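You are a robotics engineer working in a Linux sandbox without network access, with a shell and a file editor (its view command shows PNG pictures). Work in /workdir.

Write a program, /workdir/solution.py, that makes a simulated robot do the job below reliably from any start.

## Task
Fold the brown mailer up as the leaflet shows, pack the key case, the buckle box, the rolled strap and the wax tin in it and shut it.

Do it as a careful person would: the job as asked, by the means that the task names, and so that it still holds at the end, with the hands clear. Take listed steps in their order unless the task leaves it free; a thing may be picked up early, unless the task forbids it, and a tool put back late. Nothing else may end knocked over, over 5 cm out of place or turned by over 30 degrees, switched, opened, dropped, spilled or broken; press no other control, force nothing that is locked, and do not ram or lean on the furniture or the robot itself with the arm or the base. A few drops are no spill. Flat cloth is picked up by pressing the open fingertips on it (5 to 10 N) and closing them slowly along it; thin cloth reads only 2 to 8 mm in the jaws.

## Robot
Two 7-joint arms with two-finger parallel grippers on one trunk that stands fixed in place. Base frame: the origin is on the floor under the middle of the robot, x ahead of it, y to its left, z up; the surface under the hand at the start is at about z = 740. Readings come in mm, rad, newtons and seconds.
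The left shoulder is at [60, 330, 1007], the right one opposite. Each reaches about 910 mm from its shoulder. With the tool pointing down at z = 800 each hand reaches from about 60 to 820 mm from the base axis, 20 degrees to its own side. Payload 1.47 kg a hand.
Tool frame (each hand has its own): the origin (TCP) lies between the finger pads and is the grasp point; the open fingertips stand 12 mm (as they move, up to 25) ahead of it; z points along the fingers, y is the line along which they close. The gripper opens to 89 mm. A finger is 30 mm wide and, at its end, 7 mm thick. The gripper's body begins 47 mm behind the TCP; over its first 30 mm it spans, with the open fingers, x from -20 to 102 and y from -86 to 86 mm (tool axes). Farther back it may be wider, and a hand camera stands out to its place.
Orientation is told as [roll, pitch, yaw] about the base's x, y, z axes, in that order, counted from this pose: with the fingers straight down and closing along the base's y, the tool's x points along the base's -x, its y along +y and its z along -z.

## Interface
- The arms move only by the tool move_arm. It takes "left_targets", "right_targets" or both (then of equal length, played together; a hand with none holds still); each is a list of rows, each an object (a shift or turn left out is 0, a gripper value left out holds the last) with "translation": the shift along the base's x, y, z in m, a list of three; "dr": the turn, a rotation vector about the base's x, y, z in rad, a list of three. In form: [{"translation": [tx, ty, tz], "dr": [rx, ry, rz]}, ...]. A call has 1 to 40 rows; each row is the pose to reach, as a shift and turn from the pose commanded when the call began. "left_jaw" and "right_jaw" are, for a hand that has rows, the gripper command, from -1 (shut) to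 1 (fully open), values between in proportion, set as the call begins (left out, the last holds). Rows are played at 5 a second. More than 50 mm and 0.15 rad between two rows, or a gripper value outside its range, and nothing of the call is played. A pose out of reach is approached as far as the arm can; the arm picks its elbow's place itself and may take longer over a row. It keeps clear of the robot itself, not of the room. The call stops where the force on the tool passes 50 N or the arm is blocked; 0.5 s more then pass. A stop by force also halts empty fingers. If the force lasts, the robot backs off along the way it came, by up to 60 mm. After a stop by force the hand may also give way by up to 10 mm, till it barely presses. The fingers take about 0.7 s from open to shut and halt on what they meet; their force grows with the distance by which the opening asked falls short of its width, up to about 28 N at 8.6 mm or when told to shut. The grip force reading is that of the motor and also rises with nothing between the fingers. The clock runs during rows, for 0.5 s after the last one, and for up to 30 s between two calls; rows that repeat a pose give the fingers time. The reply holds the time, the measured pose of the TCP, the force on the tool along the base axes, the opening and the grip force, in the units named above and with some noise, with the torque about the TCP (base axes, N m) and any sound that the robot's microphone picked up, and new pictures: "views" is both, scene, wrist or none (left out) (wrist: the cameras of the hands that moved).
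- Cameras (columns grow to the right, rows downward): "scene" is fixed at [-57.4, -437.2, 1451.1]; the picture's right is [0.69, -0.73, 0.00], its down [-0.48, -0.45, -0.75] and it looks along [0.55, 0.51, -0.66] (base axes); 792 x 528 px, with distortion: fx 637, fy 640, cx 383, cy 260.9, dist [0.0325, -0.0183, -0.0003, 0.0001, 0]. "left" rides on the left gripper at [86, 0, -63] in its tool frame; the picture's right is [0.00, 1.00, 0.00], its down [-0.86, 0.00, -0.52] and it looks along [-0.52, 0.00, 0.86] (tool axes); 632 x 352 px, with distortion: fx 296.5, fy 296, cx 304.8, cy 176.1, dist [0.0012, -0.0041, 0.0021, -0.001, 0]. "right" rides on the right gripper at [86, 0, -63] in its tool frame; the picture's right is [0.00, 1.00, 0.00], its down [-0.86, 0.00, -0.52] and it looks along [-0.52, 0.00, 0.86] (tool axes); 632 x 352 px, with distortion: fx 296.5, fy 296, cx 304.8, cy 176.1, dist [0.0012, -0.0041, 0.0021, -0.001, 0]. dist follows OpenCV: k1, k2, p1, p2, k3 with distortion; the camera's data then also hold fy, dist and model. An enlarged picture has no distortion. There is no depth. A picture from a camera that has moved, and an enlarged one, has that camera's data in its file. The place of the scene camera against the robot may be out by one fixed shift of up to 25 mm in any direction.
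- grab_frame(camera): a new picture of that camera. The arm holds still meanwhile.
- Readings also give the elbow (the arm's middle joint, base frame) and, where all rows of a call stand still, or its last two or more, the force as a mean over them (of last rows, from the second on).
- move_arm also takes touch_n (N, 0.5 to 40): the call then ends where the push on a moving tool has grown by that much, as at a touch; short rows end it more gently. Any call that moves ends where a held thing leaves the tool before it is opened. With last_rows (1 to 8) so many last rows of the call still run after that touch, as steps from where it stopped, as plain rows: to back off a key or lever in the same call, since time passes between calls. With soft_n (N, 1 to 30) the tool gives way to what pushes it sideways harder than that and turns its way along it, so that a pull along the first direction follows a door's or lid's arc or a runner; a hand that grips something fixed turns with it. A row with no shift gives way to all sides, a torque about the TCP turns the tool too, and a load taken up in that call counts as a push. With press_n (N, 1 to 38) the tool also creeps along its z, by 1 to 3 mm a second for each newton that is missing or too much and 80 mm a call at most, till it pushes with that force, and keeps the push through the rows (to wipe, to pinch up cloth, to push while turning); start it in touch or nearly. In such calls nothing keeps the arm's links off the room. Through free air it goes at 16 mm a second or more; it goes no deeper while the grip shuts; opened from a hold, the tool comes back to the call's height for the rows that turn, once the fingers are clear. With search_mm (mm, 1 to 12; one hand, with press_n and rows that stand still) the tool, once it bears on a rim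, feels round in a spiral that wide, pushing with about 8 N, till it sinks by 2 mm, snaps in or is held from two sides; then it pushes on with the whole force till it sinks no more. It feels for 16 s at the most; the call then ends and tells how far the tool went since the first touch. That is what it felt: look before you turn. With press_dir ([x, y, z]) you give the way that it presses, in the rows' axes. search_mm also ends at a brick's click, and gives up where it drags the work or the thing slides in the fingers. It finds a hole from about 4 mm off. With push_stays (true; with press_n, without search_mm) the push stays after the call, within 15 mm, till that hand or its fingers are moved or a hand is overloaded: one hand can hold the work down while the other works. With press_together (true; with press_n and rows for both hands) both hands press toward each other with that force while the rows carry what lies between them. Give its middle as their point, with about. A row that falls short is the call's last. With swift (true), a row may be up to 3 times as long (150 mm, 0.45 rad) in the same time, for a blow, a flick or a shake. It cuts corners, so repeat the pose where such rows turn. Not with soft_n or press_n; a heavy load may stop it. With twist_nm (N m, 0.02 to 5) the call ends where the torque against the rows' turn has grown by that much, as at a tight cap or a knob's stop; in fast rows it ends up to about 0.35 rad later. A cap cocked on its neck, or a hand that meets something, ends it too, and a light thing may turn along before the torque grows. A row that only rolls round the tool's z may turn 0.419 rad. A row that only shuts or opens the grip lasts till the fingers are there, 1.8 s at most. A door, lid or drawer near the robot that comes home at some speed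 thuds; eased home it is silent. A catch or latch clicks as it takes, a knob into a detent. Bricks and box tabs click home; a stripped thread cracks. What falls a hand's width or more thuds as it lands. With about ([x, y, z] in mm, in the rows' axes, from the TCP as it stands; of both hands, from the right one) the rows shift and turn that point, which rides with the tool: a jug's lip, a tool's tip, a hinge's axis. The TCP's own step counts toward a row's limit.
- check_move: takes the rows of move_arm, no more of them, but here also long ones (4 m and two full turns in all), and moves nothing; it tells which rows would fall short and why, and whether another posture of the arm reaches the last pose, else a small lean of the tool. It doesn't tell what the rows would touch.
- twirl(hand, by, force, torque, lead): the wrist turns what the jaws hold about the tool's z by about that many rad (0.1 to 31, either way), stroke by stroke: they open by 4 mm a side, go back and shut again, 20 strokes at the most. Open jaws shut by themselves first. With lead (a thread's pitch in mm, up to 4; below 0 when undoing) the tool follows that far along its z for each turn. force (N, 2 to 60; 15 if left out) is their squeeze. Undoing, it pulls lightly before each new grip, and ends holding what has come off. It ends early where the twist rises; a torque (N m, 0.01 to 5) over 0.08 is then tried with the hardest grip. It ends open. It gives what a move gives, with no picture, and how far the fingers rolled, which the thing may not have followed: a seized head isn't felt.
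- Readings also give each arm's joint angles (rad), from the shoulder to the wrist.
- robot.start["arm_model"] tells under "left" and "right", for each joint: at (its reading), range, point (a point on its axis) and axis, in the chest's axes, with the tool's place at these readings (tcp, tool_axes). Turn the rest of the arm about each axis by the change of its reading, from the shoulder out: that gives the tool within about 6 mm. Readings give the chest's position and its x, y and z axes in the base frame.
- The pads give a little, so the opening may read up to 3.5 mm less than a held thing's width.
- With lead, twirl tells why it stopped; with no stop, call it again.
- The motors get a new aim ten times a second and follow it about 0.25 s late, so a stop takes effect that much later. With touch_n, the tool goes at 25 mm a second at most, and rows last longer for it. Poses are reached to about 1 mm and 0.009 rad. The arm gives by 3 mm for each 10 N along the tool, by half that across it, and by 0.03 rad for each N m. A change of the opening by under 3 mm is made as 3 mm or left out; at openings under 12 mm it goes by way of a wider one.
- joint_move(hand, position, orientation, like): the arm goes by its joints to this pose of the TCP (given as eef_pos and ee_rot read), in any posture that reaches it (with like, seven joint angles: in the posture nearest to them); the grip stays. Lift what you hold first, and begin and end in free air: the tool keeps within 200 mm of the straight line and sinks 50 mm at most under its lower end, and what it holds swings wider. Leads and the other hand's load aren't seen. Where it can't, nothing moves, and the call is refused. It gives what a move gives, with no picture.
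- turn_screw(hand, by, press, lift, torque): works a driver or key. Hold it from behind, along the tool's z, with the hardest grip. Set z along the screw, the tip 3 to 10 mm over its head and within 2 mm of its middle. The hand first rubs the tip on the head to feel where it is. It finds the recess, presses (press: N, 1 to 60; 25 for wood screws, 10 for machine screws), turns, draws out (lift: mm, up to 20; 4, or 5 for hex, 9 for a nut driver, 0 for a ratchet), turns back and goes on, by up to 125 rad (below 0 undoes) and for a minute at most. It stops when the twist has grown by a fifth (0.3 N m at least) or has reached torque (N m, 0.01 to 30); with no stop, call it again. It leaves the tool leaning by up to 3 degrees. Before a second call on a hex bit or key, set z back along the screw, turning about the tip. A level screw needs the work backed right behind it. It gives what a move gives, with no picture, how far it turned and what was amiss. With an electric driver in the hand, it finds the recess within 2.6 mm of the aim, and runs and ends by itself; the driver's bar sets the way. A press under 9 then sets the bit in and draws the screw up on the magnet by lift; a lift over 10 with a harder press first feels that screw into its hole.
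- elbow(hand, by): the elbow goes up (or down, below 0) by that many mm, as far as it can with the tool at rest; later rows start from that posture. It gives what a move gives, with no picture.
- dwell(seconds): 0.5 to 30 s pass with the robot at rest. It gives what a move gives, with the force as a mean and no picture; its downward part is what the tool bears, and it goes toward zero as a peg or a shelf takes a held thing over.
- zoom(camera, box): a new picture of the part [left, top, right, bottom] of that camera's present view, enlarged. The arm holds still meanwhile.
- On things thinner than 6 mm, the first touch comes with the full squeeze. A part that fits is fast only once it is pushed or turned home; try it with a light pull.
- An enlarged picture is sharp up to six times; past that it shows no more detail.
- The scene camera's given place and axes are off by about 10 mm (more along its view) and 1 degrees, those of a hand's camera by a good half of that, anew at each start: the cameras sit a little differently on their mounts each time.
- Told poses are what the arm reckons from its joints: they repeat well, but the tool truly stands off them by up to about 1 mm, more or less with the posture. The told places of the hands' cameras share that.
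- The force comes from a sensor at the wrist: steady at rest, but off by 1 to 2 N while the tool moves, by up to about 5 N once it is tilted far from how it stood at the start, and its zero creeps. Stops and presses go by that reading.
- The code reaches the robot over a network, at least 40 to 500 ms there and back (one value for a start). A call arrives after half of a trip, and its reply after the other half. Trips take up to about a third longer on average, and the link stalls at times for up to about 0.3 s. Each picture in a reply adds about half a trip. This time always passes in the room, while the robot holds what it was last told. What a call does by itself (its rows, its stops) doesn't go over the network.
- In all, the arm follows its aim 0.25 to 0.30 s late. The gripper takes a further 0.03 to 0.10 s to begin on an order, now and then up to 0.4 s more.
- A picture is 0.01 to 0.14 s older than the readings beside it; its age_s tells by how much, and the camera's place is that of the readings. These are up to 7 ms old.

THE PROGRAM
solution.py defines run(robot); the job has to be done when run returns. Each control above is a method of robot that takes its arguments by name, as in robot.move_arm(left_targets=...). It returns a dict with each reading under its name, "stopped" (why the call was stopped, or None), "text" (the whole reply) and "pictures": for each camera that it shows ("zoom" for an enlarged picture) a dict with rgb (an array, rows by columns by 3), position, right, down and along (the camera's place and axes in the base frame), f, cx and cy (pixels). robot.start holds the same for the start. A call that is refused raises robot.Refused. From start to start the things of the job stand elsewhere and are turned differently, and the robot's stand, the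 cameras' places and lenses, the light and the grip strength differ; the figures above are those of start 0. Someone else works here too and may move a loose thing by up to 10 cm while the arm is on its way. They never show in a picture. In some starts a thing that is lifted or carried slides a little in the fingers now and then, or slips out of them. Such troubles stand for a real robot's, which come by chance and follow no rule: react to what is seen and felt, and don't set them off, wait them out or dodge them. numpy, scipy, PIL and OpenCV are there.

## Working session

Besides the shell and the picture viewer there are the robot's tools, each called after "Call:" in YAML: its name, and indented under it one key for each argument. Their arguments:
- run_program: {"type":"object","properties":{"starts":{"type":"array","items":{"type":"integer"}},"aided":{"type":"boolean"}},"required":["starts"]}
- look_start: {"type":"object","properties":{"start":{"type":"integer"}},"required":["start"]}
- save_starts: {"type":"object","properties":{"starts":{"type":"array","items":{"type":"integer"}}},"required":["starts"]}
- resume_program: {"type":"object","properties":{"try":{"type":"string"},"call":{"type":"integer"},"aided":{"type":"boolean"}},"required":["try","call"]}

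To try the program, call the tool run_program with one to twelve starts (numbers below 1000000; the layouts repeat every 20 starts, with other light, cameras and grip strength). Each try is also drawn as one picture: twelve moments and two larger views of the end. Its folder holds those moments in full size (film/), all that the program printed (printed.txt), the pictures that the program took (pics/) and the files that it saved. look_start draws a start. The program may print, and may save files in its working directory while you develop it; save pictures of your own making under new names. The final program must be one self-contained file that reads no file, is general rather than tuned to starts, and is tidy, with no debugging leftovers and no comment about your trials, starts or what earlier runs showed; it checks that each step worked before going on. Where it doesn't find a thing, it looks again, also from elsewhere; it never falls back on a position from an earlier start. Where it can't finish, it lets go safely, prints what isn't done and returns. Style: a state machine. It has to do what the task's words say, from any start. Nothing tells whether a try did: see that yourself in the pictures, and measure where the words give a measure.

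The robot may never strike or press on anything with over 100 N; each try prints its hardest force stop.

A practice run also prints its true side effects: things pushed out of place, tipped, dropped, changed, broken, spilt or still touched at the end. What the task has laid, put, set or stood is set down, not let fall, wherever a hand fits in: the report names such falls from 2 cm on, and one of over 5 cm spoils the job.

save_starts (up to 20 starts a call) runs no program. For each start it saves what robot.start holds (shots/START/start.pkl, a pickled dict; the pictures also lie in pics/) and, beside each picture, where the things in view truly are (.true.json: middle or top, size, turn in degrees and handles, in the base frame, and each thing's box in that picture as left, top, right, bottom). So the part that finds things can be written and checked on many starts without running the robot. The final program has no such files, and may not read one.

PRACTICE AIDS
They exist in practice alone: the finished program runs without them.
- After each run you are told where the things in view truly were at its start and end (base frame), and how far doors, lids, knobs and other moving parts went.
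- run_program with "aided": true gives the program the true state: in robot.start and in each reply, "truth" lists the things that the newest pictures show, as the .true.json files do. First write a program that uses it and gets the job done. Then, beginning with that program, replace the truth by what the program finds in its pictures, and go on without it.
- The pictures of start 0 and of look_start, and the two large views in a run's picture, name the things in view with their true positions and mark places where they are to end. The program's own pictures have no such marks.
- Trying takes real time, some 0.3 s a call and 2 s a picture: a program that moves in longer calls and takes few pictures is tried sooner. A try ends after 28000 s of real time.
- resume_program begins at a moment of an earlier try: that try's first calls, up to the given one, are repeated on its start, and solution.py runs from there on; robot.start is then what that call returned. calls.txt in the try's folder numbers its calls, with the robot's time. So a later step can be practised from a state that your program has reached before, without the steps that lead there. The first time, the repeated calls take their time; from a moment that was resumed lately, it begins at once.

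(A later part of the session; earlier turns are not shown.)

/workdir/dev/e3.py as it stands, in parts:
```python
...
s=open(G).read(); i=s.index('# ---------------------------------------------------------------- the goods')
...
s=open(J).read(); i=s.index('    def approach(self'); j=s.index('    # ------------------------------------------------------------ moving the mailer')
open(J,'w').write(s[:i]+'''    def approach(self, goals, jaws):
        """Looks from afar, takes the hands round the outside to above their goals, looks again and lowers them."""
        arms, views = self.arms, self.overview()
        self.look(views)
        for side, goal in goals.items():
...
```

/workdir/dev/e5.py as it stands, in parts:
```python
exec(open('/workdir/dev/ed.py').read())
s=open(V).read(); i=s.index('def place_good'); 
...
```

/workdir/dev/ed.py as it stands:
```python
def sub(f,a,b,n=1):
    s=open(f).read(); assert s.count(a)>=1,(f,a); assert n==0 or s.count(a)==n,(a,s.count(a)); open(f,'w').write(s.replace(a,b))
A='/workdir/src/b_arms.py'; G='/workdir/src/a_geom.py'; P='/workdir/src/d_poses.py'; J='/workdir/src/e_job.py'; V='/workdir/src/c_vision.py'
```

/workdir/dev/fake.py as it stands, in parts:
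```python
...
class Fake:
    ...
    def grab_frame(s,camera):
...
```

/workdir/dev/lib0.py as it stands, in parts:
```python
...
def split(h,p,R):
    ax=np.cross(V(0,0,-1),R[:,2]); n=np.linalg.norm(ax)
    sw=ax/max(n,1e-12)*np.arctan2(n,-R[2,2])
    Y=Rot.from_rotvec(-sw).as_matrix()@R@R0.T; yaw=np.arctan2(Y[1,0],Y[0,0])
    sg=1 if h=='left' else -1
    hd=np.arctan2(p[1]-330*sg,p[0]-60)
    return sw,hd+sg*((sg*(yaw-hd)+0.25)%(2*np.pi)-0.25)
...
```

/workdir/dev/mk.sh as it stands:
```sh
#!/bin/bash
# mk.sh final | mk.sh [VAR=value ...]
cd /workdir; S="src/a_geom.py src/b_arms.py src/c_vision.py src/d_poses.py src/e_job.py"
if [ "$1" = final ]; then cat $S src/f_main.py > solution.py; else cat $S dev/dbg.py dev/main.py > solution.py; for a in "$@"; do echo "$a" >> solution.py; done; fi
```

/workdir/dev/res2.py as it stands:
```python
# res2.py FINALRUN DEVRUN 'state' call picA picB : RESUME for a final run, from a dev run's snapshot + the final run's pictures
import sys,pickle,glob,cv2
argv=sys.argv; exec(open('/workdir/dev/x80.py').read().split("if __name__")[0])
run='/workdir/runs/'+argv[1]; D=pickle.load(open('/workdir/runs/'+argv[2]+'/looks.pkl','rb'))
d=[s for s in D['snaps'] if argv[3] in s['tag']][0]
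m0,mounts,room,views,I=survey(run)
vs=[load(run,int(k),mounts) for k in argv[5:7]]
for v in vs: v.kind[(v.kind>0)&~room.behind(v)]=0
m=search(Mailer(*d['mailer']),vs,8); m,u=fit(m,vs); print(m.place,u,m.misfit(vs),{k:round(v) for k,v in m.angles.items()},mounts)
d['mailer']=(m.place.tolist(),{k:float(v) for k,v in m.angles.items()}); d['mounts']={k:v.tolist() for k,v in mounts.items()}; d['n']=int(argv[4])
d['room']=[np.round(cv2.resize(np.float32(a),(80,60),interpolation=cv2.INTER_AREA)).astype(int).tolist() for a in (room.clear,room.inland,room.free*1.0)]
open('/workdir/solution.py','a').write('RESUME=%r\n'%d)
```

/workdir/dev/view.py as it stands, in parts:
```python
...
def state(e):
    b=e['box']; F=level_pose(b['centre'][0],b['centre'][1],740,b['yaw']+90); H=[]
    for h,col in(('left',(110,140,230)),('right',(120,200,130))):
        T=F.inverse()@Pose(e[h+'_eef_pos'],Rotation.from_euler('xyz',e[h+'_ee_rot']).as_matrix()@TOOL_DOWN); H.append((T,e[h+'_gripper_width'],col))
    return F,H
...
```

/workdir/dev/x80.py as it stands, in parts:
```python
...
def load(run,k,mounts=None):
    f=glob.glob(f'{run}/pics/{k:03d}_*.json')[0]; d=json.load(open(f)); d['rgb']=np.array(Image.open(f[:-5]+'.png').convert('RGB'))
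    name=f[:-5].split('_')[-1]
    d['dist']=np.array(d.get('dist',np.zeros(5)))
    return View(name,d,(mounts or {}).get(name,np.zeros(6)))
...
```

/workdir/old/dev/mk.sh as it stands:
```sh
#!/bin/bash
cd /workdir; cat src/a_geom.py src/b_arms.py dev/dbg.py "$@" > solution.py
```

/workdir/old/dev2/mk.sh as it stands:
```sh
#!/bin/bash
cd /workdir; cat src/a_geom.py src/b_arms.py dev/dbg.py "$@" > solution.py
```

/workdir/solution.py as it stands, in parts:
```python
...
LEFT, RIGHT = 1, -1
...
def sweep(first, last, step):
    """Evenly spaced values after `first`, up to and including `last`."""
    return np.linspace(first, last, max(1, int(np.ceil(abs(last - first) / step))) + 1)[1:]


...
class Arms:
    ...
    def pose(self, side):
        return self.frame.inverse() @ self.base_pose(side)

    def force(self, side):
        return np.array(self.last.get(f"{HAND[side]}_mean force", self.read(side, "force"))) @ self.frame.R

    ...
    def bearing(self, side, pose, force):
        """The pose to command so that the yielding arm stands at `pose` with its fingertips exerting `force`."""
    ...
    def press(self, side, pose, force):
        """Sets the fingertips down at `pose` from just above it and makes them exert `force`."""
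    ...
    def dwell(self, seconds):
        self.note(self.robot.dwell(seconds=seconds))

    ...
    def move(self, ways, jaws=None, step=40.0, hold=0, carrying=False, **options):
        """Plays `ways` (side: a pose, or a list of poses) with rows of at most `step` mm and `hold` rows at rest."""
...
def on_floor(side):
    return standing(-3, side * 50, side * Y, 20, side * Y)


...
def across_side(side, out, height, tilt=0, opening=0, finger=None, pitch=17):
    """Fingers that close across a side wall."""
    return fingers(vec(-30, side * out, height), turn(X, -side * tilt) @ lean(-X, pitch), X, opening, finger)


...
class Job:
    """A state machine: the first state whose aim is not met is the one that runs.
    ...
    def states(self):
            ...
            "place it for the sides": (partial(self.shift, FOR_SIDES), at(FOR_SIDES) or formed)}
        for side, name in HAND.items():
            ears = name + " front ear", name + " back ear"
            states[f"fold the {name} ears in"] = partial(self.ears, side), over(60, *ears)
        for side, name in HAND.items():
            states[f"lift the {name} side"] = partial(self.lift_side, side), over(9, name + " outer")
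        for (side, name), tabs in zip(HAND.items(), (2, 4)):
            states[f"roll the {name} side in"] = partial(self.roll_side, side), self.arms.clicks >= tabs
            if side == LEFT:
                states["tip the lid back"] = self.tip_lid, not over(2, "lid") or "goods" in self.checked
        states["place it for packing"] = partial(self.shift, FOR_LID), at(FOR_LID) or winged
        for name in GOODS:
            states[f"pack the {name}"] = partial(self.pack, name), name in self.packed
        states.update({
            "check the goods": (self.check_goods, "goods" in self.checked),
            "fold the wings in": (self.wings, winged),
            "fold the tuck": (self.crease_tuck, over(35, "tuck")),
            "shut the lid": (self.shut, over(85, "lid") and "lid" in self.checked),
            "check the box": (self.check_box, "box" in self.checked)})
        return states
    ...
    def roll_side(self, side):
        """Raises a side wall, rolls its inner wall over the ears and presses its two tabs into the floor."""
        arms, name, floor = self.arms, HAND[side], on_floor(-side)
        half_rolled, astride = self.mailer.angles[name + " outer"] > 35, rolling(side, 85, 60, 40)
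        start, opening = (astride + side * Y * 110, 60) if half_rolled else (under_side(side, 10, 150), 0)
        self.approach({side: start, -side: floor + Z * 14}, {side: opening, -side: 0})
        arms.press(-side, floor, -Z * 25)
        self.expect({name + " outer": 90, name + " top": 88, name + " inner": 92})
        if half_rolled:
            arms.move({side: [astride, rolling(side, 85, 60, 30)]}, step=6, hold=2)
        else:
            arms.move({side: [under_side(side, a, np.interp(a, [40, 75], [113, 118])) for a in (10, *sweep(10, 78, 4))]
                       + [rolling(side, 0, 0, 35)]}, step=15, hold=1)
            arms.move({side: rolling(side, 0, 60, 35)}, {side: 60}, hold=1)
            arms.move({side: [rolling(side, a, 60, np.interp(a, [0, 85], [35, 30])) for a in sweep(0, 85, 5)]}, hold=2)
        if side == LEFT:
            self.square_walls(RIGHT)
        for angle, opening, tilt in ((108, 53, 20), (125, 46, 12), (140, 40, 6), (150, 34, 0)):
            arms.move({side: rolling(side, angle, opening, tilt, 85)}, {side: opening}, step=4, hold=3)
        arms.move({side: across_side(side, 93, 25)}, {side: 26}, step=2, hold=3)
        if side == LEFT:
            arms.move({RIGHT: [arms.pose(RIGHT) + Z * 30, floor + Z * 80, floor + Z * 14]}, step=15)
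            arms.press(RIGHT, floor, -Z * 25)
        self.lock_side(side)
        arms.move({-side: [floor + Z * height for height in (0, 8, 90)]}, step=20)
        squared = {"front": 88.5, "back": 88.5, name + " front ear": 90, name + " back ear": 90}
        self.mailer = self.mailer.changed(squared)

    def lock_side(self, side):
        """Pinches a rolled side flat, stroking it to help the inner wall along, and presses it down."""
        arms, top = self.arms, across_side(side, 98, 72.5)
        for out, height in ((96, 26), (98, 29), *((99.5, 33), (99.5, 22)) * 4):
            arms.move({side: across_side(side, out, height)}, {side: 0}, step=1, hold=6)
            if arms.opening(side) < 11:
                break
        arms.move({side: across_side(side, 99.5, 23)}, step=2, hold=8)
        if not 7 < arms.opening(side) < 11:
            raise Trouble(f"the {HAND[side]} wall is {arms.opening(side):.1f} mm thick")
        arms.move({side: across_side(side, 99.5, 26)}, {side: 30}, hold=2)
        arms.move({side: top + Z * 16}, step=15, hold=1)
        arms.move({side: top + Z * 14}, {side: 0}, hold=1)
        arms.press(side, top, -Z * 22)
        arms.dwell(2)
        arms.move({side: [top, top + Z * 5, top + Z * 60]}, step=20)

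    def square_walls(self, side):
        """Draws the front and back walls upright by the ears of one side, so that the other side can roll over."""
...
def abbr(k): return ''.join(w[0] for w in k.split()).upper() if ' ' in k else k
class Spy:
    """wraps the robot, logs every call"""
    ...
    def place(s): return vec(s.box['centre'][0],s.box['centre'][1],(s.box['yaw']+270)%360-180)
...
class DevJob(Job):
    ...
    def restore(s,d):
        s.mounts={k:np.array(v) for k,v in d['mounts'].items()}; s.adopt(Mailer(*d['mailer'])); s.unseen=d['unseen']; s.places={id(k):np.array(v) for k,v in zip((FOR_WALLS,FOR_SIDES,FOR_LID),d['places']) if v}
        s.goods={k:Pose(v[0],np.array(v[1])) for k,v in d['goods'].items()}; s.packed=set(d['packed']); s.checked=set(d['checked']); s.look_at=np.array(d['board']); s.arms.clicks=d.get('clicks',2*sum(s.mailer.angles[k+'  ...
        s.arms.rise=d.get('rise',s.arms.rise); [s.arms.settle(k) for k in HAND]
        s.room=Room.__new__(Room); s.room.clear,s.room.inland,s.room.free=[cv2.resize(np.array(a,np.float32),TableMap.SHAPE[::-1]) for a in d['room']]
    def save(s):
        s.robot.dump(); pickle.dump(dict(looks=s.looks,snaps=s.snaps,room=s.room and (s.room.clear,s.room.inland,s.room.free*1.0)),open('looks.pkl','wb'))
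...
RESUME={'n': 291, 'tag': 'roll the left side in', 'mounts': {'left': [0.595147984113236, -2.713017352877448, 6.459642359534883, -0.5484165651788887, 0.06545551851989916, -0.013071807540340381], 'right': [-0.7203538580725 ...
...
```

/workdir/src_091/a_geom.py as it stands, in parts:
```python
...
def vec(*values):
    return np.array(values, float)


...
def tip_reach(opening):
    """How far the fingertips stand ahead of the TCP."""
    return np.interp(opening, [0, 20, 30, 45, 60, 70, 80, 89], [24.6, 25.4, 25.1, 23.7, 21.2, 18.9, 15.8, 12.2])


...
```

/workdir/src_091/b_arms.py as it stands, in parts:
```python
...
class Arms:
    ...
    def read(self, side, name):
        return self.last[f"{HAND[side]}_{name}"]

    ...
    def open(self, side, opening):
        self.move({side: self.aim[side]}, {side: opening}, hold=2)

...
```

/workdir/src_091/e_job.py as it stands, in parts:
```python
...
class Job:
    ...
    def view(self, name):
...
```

Call:
resume_program:
  try: "091_start152"
  call: 291
  aided: true

```text
start 152: the program ran to its end; ended at 665 s after 27 calls; force stops 0; side effects: mailer is still touched; picture: runs/094_start152/film.png
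truly, at the start (base frame, mm): brown mailer middle [392.0, 213.0, 741.0], turned -108.0 degrees; key case middle [374.0, -121.0, 758.0], turned -13.0 degrees; brown mailer inside top [395.0, 212.0, 743.0], turned -108.0 degrees; buckle box middle [351.0, -210.0, 759.0], turned -13.0 degrees; rolled strap middle [446.0, -231.0, 759.0], turned -13.0 degrees; wax tin middle [472.0, -143.0, 758.0], turned -13.0 degrees; brown mailer back wall middle [483.0, 184.0, 741.0], turned to -0.0 degrees (shut 90.0, open 0.0); brown mailer right back ear middle [442.0, 62.0, 741.0], turned to 0.0 degrees (shut 90.0, open 0.0); spares board middle [404.0, -181.0, 744.0], turned -13.0 degrees; brown mailer right outer wall middle [351.0, 85.0, 741.0], turned to 0.0 degrees (shut 90.0, open 0.0); brown mailer right lid wing middle [538.0, 45.0, 741.0], turned to 0.0 degrees (shut 90.0, open 0.0); brown mailer lid middle [572.0, 156.0, 741.0], turned to 0.0 degrees (shut 90.0, open 0.0); brown mailer right wall top middle [340.0, 51.0, 741.0], turned to 0.0 degrees (shut 90.0, open 0.0); brown mailer right inner wall middle [330.0, 19.0, 741.0], turned to 0.0 degrees (shut 90.0, open 0.0); brown mailer right front ear middle [263.0, 119.0, 741.0], turned to -0.0 degrees (shut 90.0, open 0.0); brown mailer front wall middle [301.0, 242.0, 741.0], turned to 0.0 degrees (shut 90.0, open 0.0)
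truly, at the end (base frame, mm): brown mailer middle [474.0, 210.0, 741.0], turned -72.0 degrees; brown mailer inside top [478.0, 211.0, 743.0], turned -72.0 degrees; buckle box middle [351.0, -210.0, 759.0], turned -13.0 degrees; rolled strap middle [446.0, -231.0, 759.0], turned -13.0 degrees; brown mailer right front ear middle [471.0, 98.0, 774.0], turned to 79.8 degrees (shut 90.0, open 0.0); brown mailer right back ear middle [550.0, 123.0, 778.0], turned to 78.1 degrees (shut 90.0, open 0.0); brown mailer right outer wall middle [516.0, 83.0, 750.0], turned to 16.5 degrees (shut 90.0, open 0.0); brown mailer front wall middle [411.0, 190.0, 773.0], turned to 85.9 degrees (shut 90.0, open 0.0); brown mailer left inner wall middle [439.0, 318.0, 810.0], turned to 65.7 degrees (shut 90.0, open 0.0); brown mailer back wall middle [543.0, 232.0, 772.0], turned to 74.3 degrees (shut 90.0, open 0.0); brown mailer left wall top middle [431.0, 345.0, 794.0], turned to 39.5 degrees (shut 90.0, open 0.0); brown mailer left front ear middle [407.0, 296.0, 774.0], turned to 83.9 degrees (shut 90.0, open 0.0); brown mailer left lid wing middle [521.0, 347.0, 866.0], turned to 1.1 degrees (shut 90.0, open 0.0); brown mailer left outer wall middle [437.0, 327.0, 766.0], turned to 51.5 degrees (shut 90.0, open 0.0); brown mailer lid middle [557.0, 237.0, 864.0], turned to 10.4 degrees (shut 90.0, open 0.0); brown mailer right lid wing middle [593.0, 127.0, 866.0], turned to 0.0 degrees (shut 90.0, open 0.0)
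truly, parts that move: brown mailer back wall turns from 90 (shut) to 0 (open) degrees: -0 at the start, -0 to 83.4 on the way, 74.3 at the end; brown mailer right back ear turns from 90 (shut) to 0 (open) degrees: 0 at the start, 0 to 80.1 on the way, 78.1 at the end; brown mailer right outer wall turns from 90 (shut) to 0 (open) degrees: 0 at the start, 0 to 17.8 on the way, 16.5 at the end; brown mailer right lid wing turns from 90 (shut) to 0 (open) degrees: 0 at the start, 0 to 0 on the way, 0 at the end; brown mailer lid turns from 90 (shut) to 0 (open) degrees: 0 at the start, 0 to 10.8 on the way, 10.4 at the end; brown mailer right wall top turns from 90 (shut) to 0 (open) degrees: 0 at the start, 0 to 0.7 on the way, 0.7 at the end; brown mailer right inner wall turns from 90 (shut) to 0 (open) degrees: 0 at the start, 0 to 0.9 on the way, 0.9 at the end; brown mailer right front ear turns from 90 (shut) to 0 (open) degrees: -0 at the start, -0 to 80.8 on the way, 79.8 at the end
t: 641.4
left_eef_pos: [406.0, 292.6, 788.5]
left_ee_rot: [-0.005, 0.298, -2.828]
left_force: [-2.0, 6.3, -0.3]
left_mean force: [-2.06, 6.3, -0.37]
left_moment: [0.16, 0.23, 0.03]
left_gripper_width: 9.2
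left_finger_force: 15.2
left_joint angles: [-0.925, -0.215, 1.215, 2.892, 0.29, 0.087, 0.335]
left_elbow: [73.1, 265.1, 1296.8]
right_eef_pos: [486.3, 152.0, 769.4]
right_ee_rot: [0.004, -0.337, 1.878]
right_force: [-0.3, -1.1, 25.9]
right_mean force: [-0.39, -1.03, 25.85]
right_moment: [-0.28, -0.06, 0.04]
right_gripper_width: 0.0
right_finger_force: 15.0
right_joint angles: [0.628, 0.754, 0.178, 1.618, 0.302, 0.656, 1.785]
right_elbow: [247.1, -183.0, 1184.8]
left joints allow a turn about the tool's z of: [4.014, -1.222]
chest position: [-0.3, -0.1, 1006.9]
chest axes: [[1.0, 0.0, 0.0005], [0.0, 1.0, 0.0], [-0.0005, 0.0, 1.0]]
294 {'LFE': 90.0, 'LI': 111.3, 'LO': 90.4, 'LT': 68.7, 'RFE': 79.9, 'RBE': 78.1, 'RO': 16.5, 'LBE': 90.0, 'front': 86.1, 'back': 83.4, 'RT': 0.7, 'LW': 1.1, 'lid': 10.4, 'RW': 0.0} [474.0, 210.0, 741.0] 9.2 [-31.2  99.7  24.8] 0
298 {'LFE': 90.0, 'LI': 111.2, 'LO': 90.3, 'LT': 68.8, 'RFE': 79.9, 'RBE': 78.1, 'RO': 16.5, 'LBE': 89.8, 'front': 86.1, 'back': 83.4, 'RT': 0.7, 'LW': 1.1, 'lid': 10.4, 'RW': 0.0} [474.0, 210.0, 741.0] 9.2 [-31.1  99.8  24.7] 0
302 {'LFE': 90.0, 'LI': 98.9, 'LO': 89.0, 'LT': 67.3, 'RFE': 79.9, 'RBE': 78.1, 'RO': 16.5, 'LBE': 89.4, 'front': 86.1, 'back': 83.2, 'RT': 0.7, 'LW': 1.1, 'lid': 10.4, 'RW': 0.0} [474.0, 210.0, 741.0] 30.0 [-30.7  99.6  25.8] 0
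307 {'LFE': 84.1, 'LI': 64.7, 'LO': 51.6, 'LT': 44.9, 'RFE': 79.9, 'RBE': 78.1, 'RO': 16.5, 'LBE': 80.4, 'front': 86.1, 'back': 74.3, 'RT': 0.7, 'LW': 1.1, 'lid': 10.4, 'RW': 0.0} [474.0, 210.0, 741.0] 0.0 [-30.5  98.2  86.4] 0
313 {'LFE': 84.4, 'LI': 74.1, 'LO': 54.0, 'LT': 37.6, 'RFE': 79.8, 'RBE': 78.1, 'RO': 16.5, 'LBE': 85.3, 'front': 85.9, 'back': 75.0, 'RT': 0.7, 'LW': 1.1, 'lid': 10.4, 'RW': 0.0} [474.0, 210.0, 741.0] 0.0 [-30.1  95.1  76.5] 0
318 {'LFE': 83.9, 'LI': 65.7, 'LO': 51.6, 'LT': 39.5, 'RFE': 79.8, 'RBE': 78.1, 'RO': 16.5, 'LBE': 86.0, 'front': 85.9, 'back': 74.3, 'RT': 0.7, 'LW': 1.1, 'lid': 10.4, 'RW': 0.0} [474.0, 210.0, 741.0] 0.0 [-30.5  98.7 132.9] 0
```

```bash
cd /workdir; cat > dev/x95.py <<'E'
import sys,pickle,glob
exec(open('/workdir/dev/view.py').read().split("if __name__")[0])
for run in sorted(glob.glob('/workdir/runs/0[6-9]*')+glob.glob('/workdir/runs/1*')):
    if int(run.split('/')[-1][:3])<int(sys.argv[1]): continue
    try: log=[e for e in pickle.load(open(run+'/log.pkl','rb')) if e['what']=='move_arm']
    except Exception: continue
    for k,(hand,i) in enumerate((('left',0),('right',1))):
        L=[e for e in log if e['tag']==f'roll the {hand} side in']
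        for j in range(2,len(L)-3):
            if 28<L[j][hand+'_gripper_width']<32 and L[j-1][hand+'_gripper_width']<12:
                n=0
                while L[j-2-n][hand+'_gripper_width']<25.5 and j-2-n>0: n+=1
                o=[]
                for e in L[j-2:j+1]:
                    F,H=state(e); T,w,c=H[i]; f=np.array(e.get(hand+'_mean force',e[hand+'_force']))@F.R
                    o.append(f"y{T(vec(0,0,tip_reach(w)))[1]:.1f} z{T(vec(0,0,tip_reach(w)))[2]:.1f} fz{f[2]:.0f} T{e['ang'].get(hand+' top',0):.0f} I{e['ang'].get(hand+' inner',0):.0f}")
                print(run.split('/')[-1],hand[0],'pinches',n,' | '.join(o),'grip %.0f'%L[j-1][hand+'_finger_force'],[e.get('heard') for e in L[j-1:j+7] if e.get('heard')])
E
python3 dev/x95.py 74
```

```text
083_start124 l pinches 2 y100.0 z28.2 fz-0 T70 I110 | y99.9 z26.5 fz17 T79 I102 | y99.5 z25.5 fz0 T80 I100 grip 18 ['click, click']
083_start124 r pinches 2 y-99.9 z27.9 fz-0 T72 I108 | y-99.9 z27.8 fz9 T72 I108 | y-100.0 z25.6 fz-0 T78 I102 grip 20 ['click, click']
083_start134 l pinches 7 y98.5 z27.2 fz-3 T70 I110 | y99.2 z27.2 fz19 T71 I109 | y98.3 z25.9 fz0 T74 I105 grip 26 ['click, click']
083_start134 r pinches 2 y-100.8 z27.5 fz-4 T70 I110 | y-101.0 z26.7 fz3 T70 I110 | y-101.0 z25.7 fz-0 T76 I103 grip 28 ['click, click']
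083_start135 l pinches 1 y99.8 z25.3 fz-0 T61 I118 | y99.8 z25.2 fz11 T61 I119 | y98.7 z25.4 fz-0 T54 I110 grip 22 []
083_start135 l pinches 4 y100.5 z43.7 fz26 T61 I119 | y99.8 z31.4 fz26 T62 I117 | y91.4 z23.9 fz2 T49 I107 grip 21 []
083_start136 l pinches 2 y100.1 z26.3 fz-2 T70 I110 | y99.3 z26.1 fz23 T71 I109 | y99.6 z25.2 fz-0 T74 I105 grip 24 ['click, click']
083_start136 r pinches 2 y-100.8 z26.9 fz-0 T72 I108 | y-100.8 z26.7 fz7 T72 I108 | y-99.8 z25.4 fz-0 T77 I102 grip 28 ['click, click']
083_start137 l pinches 7 y100.0 z27.0 fz-3 T70 I110 | y99.9 z26.7 fz24 T72 I108 | y100.2 z24.8 fz-1 T76 I103 grip 26 ['click, click']
083_start137 r pinches 1 y-99.8 z26.6 fz3 T72 I108 | y-99.9 z26.6 fz7 T72 I108 | y-99.1 z25.5 fz0 T77 I102 grip 28 ['click, click']
083_start139 l pinches 7 y99.2 z27.8 fz-5 T70 I110 | y99.4 z27.5 fz18 T71 I109 | y99.3 z26.3 fz-0 T74 I106 grip 24 ['click, click']
083_start139 r pinches 1 y-99.9 z27.2 fz3 T72 I108 | y-99.8 z27.1 fz9 T72 I108 | y-99.2 z25.9 fz1 T78 I102 grip 28 ['click, click']
090_start135 l pinches 7 y100.5 z27.9 fz-2 T70 I110 | y100.3 z26.3 fz20 T77 I103 | y100.0 z25.7 fz-0 T78 I101 grip 20 ['click, click']
090_start135 r pinches 2 y-101.2 z25.3 fz-0 T72 I109 | y-101.2 z25.2 fz10 T72 I108 | y-100.2 z23.2 fz1 T78 I101 grip 22 ['click, click']
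090_start136 l pinches 2 y99.9 z27.4 fz-1 T70 I110 | y99.7 z26.9 fz26 T74 I106 | y98.8 z25.4 fz-0 T76 I103 grip 22 ['click, click']
090_start136 r pinches 2 y-100.5 z28.1 fz0 T72 I108 | y-100.4 z27.9 fz9 T73 I107 | y-99.0 z25.4 fz-1 T78 I101 grip 22 ['click, click']
090_start68 l pinches 7 y99.6 z27.3 fz-3 T71 I109 | y99.4 z27.0 fz20 T73 I107 | y99.3 z25.8 fz0 T75 I104 grip 23 ['click, click']
090_start68 r pinches 3 y-101.3 z27.3 fz3 T71 I109 | y-101.3 z27.2 fz11 T72 I108 | y-100.3 z23.7 fz-0 T78 I101 grip 26 ['click, click']
090_start72 l pinches 2 y99.8 z27.8 fz-2 T71 I109 | y100.6 z27.4 fz27 T73 I107 | y100.0 z26.0 fz0 T75 I104 grip 25 ['click, click']
090_start72 r pinches 1 y-97.7 z28.7 fz5 T70 I110 | y-97.9 z28.7 fz8 T71 I109 | y-98.4 z27.6 fz0 T77 I102 grip 28 ['click, click']
092_start149 l pinches 2 y99.9 z27.0 fz-4 T70 I110 | y99.8 z26.1 fz20 T75 I105 | y99.0 z25.4 fz-0 T77 I102 grip 21 ['click, click']
092_start152 l pinches 2 y100.4 z28.5 fz-2 T70 I110 | y100.2 z27.2 fz22 T77 I104 | y99.3 z26.7 fz-0 T78 I101 grip 21 ['click, click']
092_start152 r pinches 3 y-100.0 z30.0 fz-4 T71 I109 | y-100.2 z26.3 fz6 T72 I108 | y-97.9 z24.5 fz0 T78 I102 grip 18 ['click, click']
093_start152 l pinches 2 y100.3 z27.2 fz-4 T70 I110 | y100.0 z25.2 fz17 T72 I108 | y99.1 z25.5 fz-0 T73 I106 grip 21 ['click, click']
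```

```bash
cd /workdir; cut -c1-160 runs/094_start152/trace.txt | head; python3 - <<'E'
exec(open('/workdir/dev/ed.py').read())
sub(J, """        arms.move({side: across_side(side, 99.5, 23)}, step=2, hold=8)
        if not 7""", """        for height in (23, 21, 19, 17):  # starts the tabs into their slots
            arms.move({side: across_side(side, 99.5, height)}, step=2, hold=8)
            if arms.force(side)[2] > 16:
                break
        if not 7""")
sub(J, """        if side == LEFT:
            self.square_walls(RIGHT)
        for angle, opening, tilt in ((108, 53, 20), (125, 46, 12), (140, 40, 6), (150, 34, 0)):
            arms.move(""", """        for angle, opening, tilt in ((108, 53, 20), (125, 46, 12), (140, 40, 6), (150, 34, 0)):
            if side == LEFT and angle == (140 if half_rolled else 108):  # both fingers bear on the side by now
                self.square_walls(RIGHT)
            arms.move(""")
E
dev/mk.sh GIVEUP=1; python3 dev/res2.py 091_start152 092_start152 'roll the left' 291 306 309 >/dev/null; cat >> solution.py <<'E'
def run(robot):
    global SPY
    robot=SPY=Spy(robot,RESUME['n']); job=DevJob(robot); job.restore(RESUME); arms=job.arms; side=LEFT
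    def peek():
        for c in ('left','right','scene'): robot.grab_frame(camera=c)
        print(robot.n,{abbr(k):v for k,v in robot.ang.items() if k.startswith('left') or k in('front','back')},robot.box and robot.box['centre'],arms.opening(LEFT),arms.pose(LEFT)(vec(0,0,tip_reach(arms.opening(LEFT)))),arms.clicks)
    top=across_side(side, 98, 72.5); arms.aim[LEFT]=across_side(side,96,26)
    for height in (23, 21, 19, 17):
        arms.move({side: across_side(side, 99.5, height)}, step=2, hold=8); f=arms.force(side); print(height,f); peek()
        if f[2] > 16:
            break
    arms.move({side: across_side(side, 99.5, 26)}, {side: 30}, hold=2); peek()
    arms.move({side: top + Z * 16}, step=15, hold=1)
    arms.move({side: top + Z * 14}, {side: 0}, hold=1); peek()
    arms.press(side, top, -Z * 22); peek()
    arms.dwell(2)
    arms.move({side: [top, top + Z * 5, top + Z * 60]}, step=20); peek()
    job.save()
E
```

```text
291 t641 L[-2 6 -0]w9 R[-0 -1 26]w0 (474,210,-0) 18/0 LFE=90 LI=111 LO=90 LT=69 RFE=80 RBE=78 RO=16 LBE=90 front=86 back=83
295 t646 L[-7 2 11]w9 R[-0 -1 25]w0 (474,210,-0) 18/0 lid=10
299 t648 L[-1 -1 -0]w30 R[-0 -1 26]w0 (474,210,-0) 18/0 LI=99
303 t652 L[-1 -0 -0]w30 R[-0 -1 26]w0 (474,210,-0) 18/0 LI=65 LO=52 LT=45 LBE=80 back=74
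304 t653 L[-0 -0 -0]w0 R[-0 -1 26]w0 (474,210,-0) 18/0 
308 t655 L[-0 -0 4]w0 R[-0 -1 26]w0 (474,210,-0) 18/0 LFE=84
309 t657 L[-7 -2 29]w0 R[1 -0 25]w0 (474,210,-0) 18/0 LI=74 LO=54 LT=38 LBE=85
310 t658 L[-0 -2 25]w0 R[0 -0 25]w0 (474,210,-0) 18/0 
314 t662 L[0 -2 24]w0 R[0 -0 25]w0 (474,210,-0) 18/0 
315 t664 L[-0 -0 -1]w0 R[-0 -1 26]w0 (474,210,-0) 18/0 LI=66 LO=52 LT=40 back=74
```

Call:
resume_program:
  try: "091_start152"
  call: 291
  aided: true

```text
start 152: the program ran to its end; ended at 668 s after 28 calls; force stops 0; side effects: mailer is still touched; picture: runs/095_start152/film.png
truly, at the start (base frame, mm): brown mailer middle [392.0, 213.0, 741.0], turned -108.0 degrees; key case middle [374.0, -121.0, 758.0], turned -13.0 degrees; brown mailer inside top [395.0, 212.0, 743.0], turned -108.0 degrees; buckle box middle [351.0, -210.0, 759.0], turned -13.0 degrees; rolled strap middle [446.0, -231.0, 759.0], turned -13.0 degrees; wax tin middle [472.0, -143.0, 758.0], turned -13.0 degrees; brown mailer back wall middle [483.0, 184.0, 741.0], turned to -0.0 degrees (shut 90.0, open 0.0); brown mailer right back ear middle [442.0, 62.0, 741.0], turned to 0.0 degrees (shut 90.0, open 0.0); spares board middle [404.0, -181.0, 744.0], turned -13.0 degrees; brown mailer right outer wall middle [351.0, 85.0, 741.0], turned to 0.0 degrees (shut 90.0, open 0.0); brown mailer right lid wing middle [538.0, 45.0, 741.0], turned to 0.0 degrees (shut 90.0, open 0.0); brown mailer lid middle [572.0, 156.0, 741.0], turned to 0.0 degrees (shut 90.0, open 0.0); brown mailer right wall top middle [340.0, 51.0, 741.0], turned to 0.0 degrees (shut 90.0, open 0.0); brown mailer right inner wall middle [330.0, 19.0, 741.0], turned to 0.0 degrees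 (shut 90.0, open 0.0); brown mailer right front ear middle [263.0, 119.0, 741.0], turned to -0.0 degrees (shut 90.0, open 0.0); brown mailer front wall middle [301.0, 242.0, 741.0], turned to 0.0 degrees (shut 90.0, open 0.0)
truly, at the end (base frame, mm): brown mailer middle [475.0, 210.0, 741.0], turned -72.0 degrees; brown mailer inside top [478.0, 211.0, 743.0], turned -72.0 degrees; buckle box middle [351.0, -210.0, 759.0], turned -13.0 degrees; rolled strap middle [446.0, -231.0, 759.0], turned -13.0 degrees; brown mailer right front ear middle [471.0, 98.0, 774.0], turned to 79.8 degrees (shut 90.0, open 0.0); brown mailer right back ear middle [550.0, 123.0, 778.0], turned to 78.1 degrees (shut 90.0, open 0.0); brown mailer right outer wall middle [516.0, 83.0, 750.0], turned to 16.5 degrees (shut 90.0, open 0.0); brown mailer front wall middle [412.0, 190.0, 773.0], turned to 85.9 degrees (shut 90.0, open 0.0); brown mailer left inner wall middle [440.0, 318.0, 810.0], turned to 65.5 degrees (shut 90.0, open 0.0); brown mailer back wall middle [544.0, 232.0, 772.0], turned to 74.3 degrees (shut 90.0, open 0.0); brown mailer left wall top middle [431.0, 346.0, 794.0], turned to 39.7 degrees (shut 90.0, open 0.0); brown mailer left front ear middle [407.0, 296.0, 774.0], turned to 83.9 degrees (shut 90.0, open 0.0); brown mailer left lid wing middle [521.0, 347.0, 866.0], turned to 1.1 degrees (shut 90.0, open 0.0); brown mailer left outer wall middle [437.0, 327.0, 766.0], turned to 51.6 degrees (shut 90.0, open 0.0); brown mailer lid middle [557.0, 237.0, 864.0], turned to 10.4 degrees (shut 90.0, open 0.0); brown mailer right lid wing middle [593.0, 127.0, 866.0], turned to 0.0 degrees (shut 90.0, open 0.0)
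truly, parts that move: brown mailer back wall turns from 90 (shut) to 0 (open) degrees: -0 at the start, -0 to 83.4 on the way, 74.3 at the end; brown mailer right back ear turns from 90 (shut) to 0 (open) degrees: 0 at the start, 0 to 78.1 on the way, 78.1 at the end; brown mailer right outer wall turns from 90 (shut) to 0 (open) degrees: 0 at the start, 0 to 16.5 on the way, 16.5 at the end; brown mailer right lid wing turns from 90 (shut) to 0 (open) degrees: 0 at the start, 0 to 0 on the way, 0 at the end; brown mailer lid turns from 90 (shut) to 0 (open) degrees: 0 at the start, 0 to 10.4 on the way, 10.4 at the end; brown mailer right wall top turns from 90 (shut) to 0 (open) degrees: 0 at the start, 0 to 0.7 on the way, 0.7 at the end; brown mailer right inner wall turns from 90 (shut) to 0 (open) degrees: 0 at the start, 0 to 0 on the way, 0 at the end; brown mailer right front ear turns from 90 (shut) to 0 (open) degrees: -0 at the start, -0 to 79.9 on the way, 79.8 at the end
23 [-7.   1.9 11.1]
295 {'LI': 111.2, 'LO': 90.3, 'LT': 68.8, 'LBE': 89.8, 'front': 86.1, 'back': 83.4} [474.0, 210.0, 741.0] 9.2 [-31.1  99.9  24.7] 0
21 [-9.   3.4 16.8]
299 {'LI': 110.1, 'LO': 90.3, 'LT': 70.0, 'LBE': 89.9, 'front': 86.1, 'back': 83.4} [475.0, 210.0, 741.0] 9.2 [-30.4 100.1  24. ] 0
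303 {'LI': 101.3, 'LO': 89.0, 'LT': 63.9, 'LBE': 89.4, 'front': 86.1, 'back': 83.3} [475.0, 210.0, 741.0] 29.6 [-30.1  99.7  25.2] 0
308 {'LI': 64.4, 'LO': 51.6, 'LT': 45.0, 'LBE': 80.4, 'front': 86.1, 'back': 74.3, 'LFE': 84.1} [475.0, 210.0, 741.0] 0.0 [-30.4  98.3  86.2] 0
314 {'LI': 72.9, 'LO': 54.7, 'LT': 38.8, 'LBE': 87.0, 'front': 85.9, 'back': 75.0, 'LFE': 84.5} [475.0, 210.0, 741.0] 0.0 [-29.7  94.3  76.5] 0
319 {'LI': 65.5, 'LO': 51.6, 'LT': 39.7, 'LBE': 87.9, 'front': 85.9, 'back': 74.3, 'LFE': 83.9, 'LW': 1.1} [475.0, 210.0, 741.0] 0.0 [-30.5  98.4 132.6] 0
```

```bash
cd /workdir; cat > dev/x96.py <<'E'
import sys,pickle,glob
exec(open('/workdir/dev/view.py').read().split("if __name__")[0])
for run in sorted(glob.glob('/workdir/runs/[01]*')):
    if int(run.split('/')[-1][:3])<int(sys.argv[1]): continue
    try: log=[e for e in pickle.load(open(run+'/log.pkl','rb')) if e['what']=='move_arm']
    except Exception: continue
    for k,(hand,i) in enumerate((('left',0),)):
        L=[e for e in log if e['tag']==f'roll the {hand} side in']
        for j in range(2,len(L)-3):
            if 28<L[j][hand+'_gripper_width']<32 and L[j-1][hand+'_gripper_width']<12:
                n=0
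                while L[j-2-n][hand+'_gripper_width']<25.5 and j-2-n>0: n+=1
                o=[]
                for e in [L[0],L[j-2-n-4],L[j-2-n]]+L[j-2:j+1]:
                    F,H=state(e); T,w,c=H[i]; f=np.array(e.get(hand+'_mean force',e[hand+'_force']))@F.R
                    o.append(f"fz{f[2]:.0f} T{e['ang'].get(hand+' top',0):.0f} I{e['ang'].get(hand+' inner',0):.0f} f{e['ang'].get('front',0):.1f} b{e['ang'].get('back',0):.1f}")
                print(run.split('/')[-1][:3]+'/'+run.split('start')[-1],n,o[0].split()[-1],'|',' | '.join(o[1:]),'OK' if any(e.get('heard') for e in L[j-1:j+7]) else 'FAIL')
E
python3 dev/x96.py 66
```

```text
069/81 2 b69.2 | fz1 T79 I50 f85.0 b69.3 | fz1 T98 I61 f86.0 b69.3 | fz-1 T70 I110 f86.0 b69.3 | fz13 T71 I109 f86.0 b69.3 | fz-0 T72 I107 f86.0 b69.3 OK
069/83 1 b68.8 | fz2 T72 I56 f86.2 b68.9 | fz0 T96 I62 f86.2 b68.9 | fz2 T70 I110 f86.2 b68.9 | fz11 T70 I110 f86.2 b68.9 | fz1 T72 I107 f86.2 b68.9 OK
069/85 4 b69.4 | fz2 T40 I41 f84.8 b69.5 | fz1 T93 I59 f84.8 b69.5 | fz-0 T71 I109 f85.9 b69.5 | fz17 T72 I108 f85.9 b69.5 | fz-0 T73 I106 f85.9 b69.5 OK
069/86 5 b68.8 | fz2 T38 I44 f86.1 b68.8 | fz1 T92 I58 f86.1 b68.8 | fz-1 T70 I110 f86.1 b68.8 | fz12 T71 I109 f86.1 b68.8 | fz-0 T72 I107 f86.1 b68.8 OK
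069/90 5 b69.4 | fz2 T40 I40 f86.1 b69.5 | fz1 T98 I54 f86.1 b69.5 | fz-0 T70 I110 f86.1 b69.5 | fz11 T71 I109 f86.1 b69.5 | fz0 T72 I107 f86.1 b69.5 OK
069/98 3 b69.7 | fz3 T81 I46 f85.5 b69.7 | fz3 T98 I60 f86.1 b69.7 | fz-0 T71 I109 f86.1 b69.7 | fz12 T72 I108 f86.1 b69.7 | fz1 T73 I106 f86.1 b69.7 OK
069/99 4 b70.5 | fz1 T44 I37 f85.2 b70.5 | fz1 T97 I55 f85.2 b70.5 | fz-0 T71 I110 f86.1 b70.5 | fz11 T71 I109 f86.1 b70.5 | fz-0 T73 I106 f86.1 b70.5 OK
070/87 2 b69.2 | fz3 T93 I66 f84.0 b69.3 | fz0 T93 I65 f85.1 b85.1 | fz-2 T70 I110 f85.2 b83.5 | fz20 T74 I106 f85.2 b83.7 | fz1 T76 I103 f85.2 b83.8 OK
071/87 2 b75.8 | fz4 T98 I60 f86.1 b74.0 | fz1 T98 I61 f86.1 b87.1 | fz-2 T70 I110 f86.1 b83.5 | fz20 T74 I106 f86.1 b83.7 | fz1 T77 I103 f86.1 b83.8 OK
072/100 2 b69.8 | fz4 T98 I60 f86.2 b69.9 | fz1 T98 I60 f86.2 b87.1 | fz-3 T69 I109 f86.2 b83.3 | fz21 T75 I105 f86.2 b83.7 | fz1 T78 I101 f86.2 b83.8 OK
072/102 7 b69.4 | fz2 T40 I41 f84.9 b69.4 | fz1 T95 I57 f84.9 b69.4 | fz-3 T70 I110 f85.9 b83.5 | fz19 T71 I109 f85.9 b83.5 | fz-0 T73 I106 f85.9 b83.6 OK
072/103 3 b69.8 | fz2 T98 I60 f85.1 b69.9 | fz-0 T98 I60 f86.0 b87.0 | fz-6 T70 I110 f86.0 b83.4 | fz20 T76 I105 f86.0 b83.7 | fz0 T78 I102 f86.0 b83.8 OK
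072/104 7 b70.2 | fz2 T43 I38 f88.5 b70.3 | fz1 T98 I53 f88.5 b70.3 | fz-5 T71 I110 f88.4 b83.5 | fz19 T72 I108 f88.4 b83.6 | fz0 T76 I104 f88.4 b83.7 OK
072/105 7 b69.3 | fz3 T40 I42 f85.8 b69.3 | fz1 T97 I54 f85.8 b69.3 | fz-3 T70 I110 f86.0 b83.5 | fz24 T74 I106 f86.0 b83.6 | fz1 T76 I103 f86.0 b83.7 OK
072/107 2 b69.2 | fz2 T98 I61 f86.3 b69.2 | fz0 T98 I60 f86.3 b86.6 | fz-4 T69 I111 f86.3 b83.4 | fz19 T70 I110 f86.3 b83.5 | fz-0 T73 I106 f86.3 b83.6 OK
072/108 2 b69.2 | fz2 T98 I61 f85.0 b69.3 | fz-1 T98 I61 f86.0 b87.6 | fz-1 T70 I110 f86.0 b83.5 | fz18 T78 I103 f86.0 b83.8 | fz-1 T79 I101 f86.0 b83.9 OK
072/109 7 b70.2 | fz2 T43 I37 f85.1 b70.3 | fz2 T96 I54 f85.1 b70.3 | fz-3 T71 I109 f86.1 b83.5 | fz18 T74 I106 f86.1 b83.6 | fz0 T76 I103 f86.1 b83.8 OK
072/111 2 b69.3 | fz2 T97 I62 f86.1 b69.4 | fz2 T97 I61 f86.1 b85.8 | fz-2 T70 I110 f86.1 b83.5 | fz15 T77 I104 f86.1 b83.8 | fz1 T78 I101 f86.1 b83.9 OK
072/114 2 b69.1 | fz3 T98 I60 f86.7 b69.2 | fz-0 T98 I60 f86.7 b87.3 | fz-3 T70 I110 f86.7 b83.5 | fz18 T70 I110 f86.7 b83.5 | fz0 T73 I106 f86.7 b83.6 OK
072/116 2 b69.5 | fz2 T97 I63 f84.8 b69.6 | fz1 T97 I62 f85.8 b85.8 | fz-3 T70 I110 f85.8 b83.4 | fz24 T70 I110 f85.8 b83.5 | fz0 T73 I106 f85.8 b83.6 OK
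072/117 7 b68.9 | fz2 T39 I43 f86.2 b69.0 | fz0 T94 I60 f86.2 b69.0 | fz-3 T70 I110 f86.2 b83.5 | fz25 T72 I108 f86.2 b83.6 | fz0 T75 I104 f86.2 b83.7 OK
083/124 2 b70.1 | fz3 T98 I61 f85.5 b70.1 | fz0 T98 I61 f86.0 b87.5 | fz-0 T70 I110 f86.0 b83.5 | fz17 T79 I102 f86.0 b84.0 | fz0 T80 I100 f86.0 b84.0 OK
083/134 7 b69.9 | fz2 T42 I39 f84.7 b70.0 | fz2 T94 I57 f84.7 b70.0 | fz-3 T70 I110 f86.0 b83.5 | fz19 T71 I109 f86.0 b83.5 | fz0 T74 I105 f86.0 b83.6 OK
083/135 1 b69.4 | fz2 T61 I99 f83.0 b69.5 | fz-0 T60 I99 f82.9 b81.9 | fz-0 T61 I118 f83.0 b82.8 | fz11 T61 I119 f83.0 b82.9 | fz-0 T54 I110 f83.0 b82.8 FAIL
083/135 4 b69.4 | fz10 T14 I89 f88.0 b78.5 | fz5 T15 I94 f85.9 b84.2 | fz26 T61 I119 f88.6 b85.9 | fz26 T62 I117 f88.6 b85.9 | fz2 T49 I107 f88.5 b84.5 FAIL
083/136 2 b69.1 | fz2 T98 I61 f86.2 b69.2 | fz0 T98 I60 f86.2 b86.1 | fz-2 T70 I110 f86.2 b83.5 | fz23 T71 I109 f86.2 b83.5 | fz-0 T74 I105 f86.2 b83.6 OK
083/137 7 b69.6 | fz2 T40 I42 f86.9 b69.7 | fz0 T98 I54 f86.9 b69.7 | fz-3 T70 I110 f86.9 b83.5 | fz24 T72 I108 f86.9 b83.6 | fz-1 T76 I103 f86.9 b83.7 OK
083/139 7 b69.7 | fz2 T42 I39 f85.7 b69.8 | fz1 T98 I56 f85.7 b69.8 | fz-5 T70 I110 f86.1 b83.5 | fz18 T71 I109 f86.1 b83.5 | fz-0 T74 I106 f86.1 b83.6 OK
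090/135 7 b70.1 | fz2 T42 I40 f84.4 b70.2 | fz1 T92 I56 f84.4 b70.2 | fz-2 T70 I110 f85.9 b83.5 | fz20 T77 I103 f85.9 b83.8 | fz-0 T78 I101 f85.9 b83.9 OK
090/136 2 b68.9 | fz2 T98 I61 f85.4 b68.9 | fz-0 T98 I60 f85.9 b86.0 | fz-1 T70 I110 f86.0 b83.5 | fz26 T74 I106 f86.0 b83.6 | fz-0 T76 I103 f86.0 b83.8 OK
090/68 7 b70.0 | fz2 T42 I38 f85.1 b70.1 | fz1 T97 I54 f85.1 b70.1 | fz-3 T71 I109 f86.1 b83.5 | fz20 T73 I107 f86.1 b83.6 | fz0 T75 I104 f86.1 b83.7 OK
090/72 2 b69.2 | fz1 T98 I62 f86.5 b69.2 | fz-0 T98 I60 f86.5 b86.1 | fz-2 T71 I109 f86.5 b83.5 | fz27 T73 I107 f86.5 b83.6 | fz0 T75 I104 f86.5 b83.7 OK
092/149 2 b70.1 | fz2 T98 I60 f85.6 b70.1 | fz-0 T98 I60 f86.0 b86.2 | fz-4 T70 I110 f86.0 b83.5 | fz20 T75 I105 f86.0 b83.7 | fz-0 T77 I102 f86.0 b83.8 OK
092/152 2 b69.7 | fz2 T98 I60 f84.8 b69.7 | fz-0 T98 I60 f86.0 b86.6 | fz-2 T70 I110 f86.0 b83.5 | fz22 T77 I104 f86.0 b83.8 | fz-0 T78 I101 f86.0 b83.9 OK
093/152 2 b0.0 | fz2 T86 I73 f85.6 b68.3 | fz-0 T87 I72 f85.6 b84.3 | fz-4 T70 I110 f85.6 b83.5 | fz17 T72 I108 f85.6 b83.6 | fz-0 T73 I106 f85.6 b83.6 OK
```

```bash
cd /workdir; dev/mk.sh GIVEUP=1 "STOP='tip the lid back'"; python3 dev/res2.py 091_start152 092_start152 'roll the left' 257 306 309 >/dev/null; cat >> solution.py <<'E'
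def peek(s,tag=''):
    robot=s.robot; arms=s.arms
    for c in ('left','right','scene'): robot.grab_frame(camera=c)
    print(tag,robot.n,{abbr(k):v for k,v in robot.ang.items() if k in('front','back','left top','left inner','right back ear','right front ear','left back ear')},robot.place(),'R',arms.pose(RIGHT)(vec(0,0,tip_reach(0))),arms.force(RIGHT))
def square_walls(self, side):
        arms = self.arms
        arms.move({side: [on_floor(side) + Z * height for height in (0, 5, 85)]}, step=25)
        for wall, first, force in (("front", 84, 3), ("back", 70, 6)):
            tip = partial(over_ear, side, wall)
            arms.move({side: [tip(first, 25), tip(first, 3)]}, step=25, hold=1); peek(self,wall)
            arms.move({side: [arms.bearing(side, tip(a), -Z * np.interp(a - first, [0, 4], [0, force]))
                              for a in sweep(first, 87.5, 1.5)]}, hold=3); peek(self,wall)
            for k in range(3):
                arms.move({side: arms.aim[side]-Z*1.5},hold=3); peek(self,'deeper')
            if wall == "front":
                arms.move({side: [tip(88, 3), tip(88, 30)]}, step=15); peek(self,'off')
Job.square_walls=square_walls
E
```

```text
(no output)
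```

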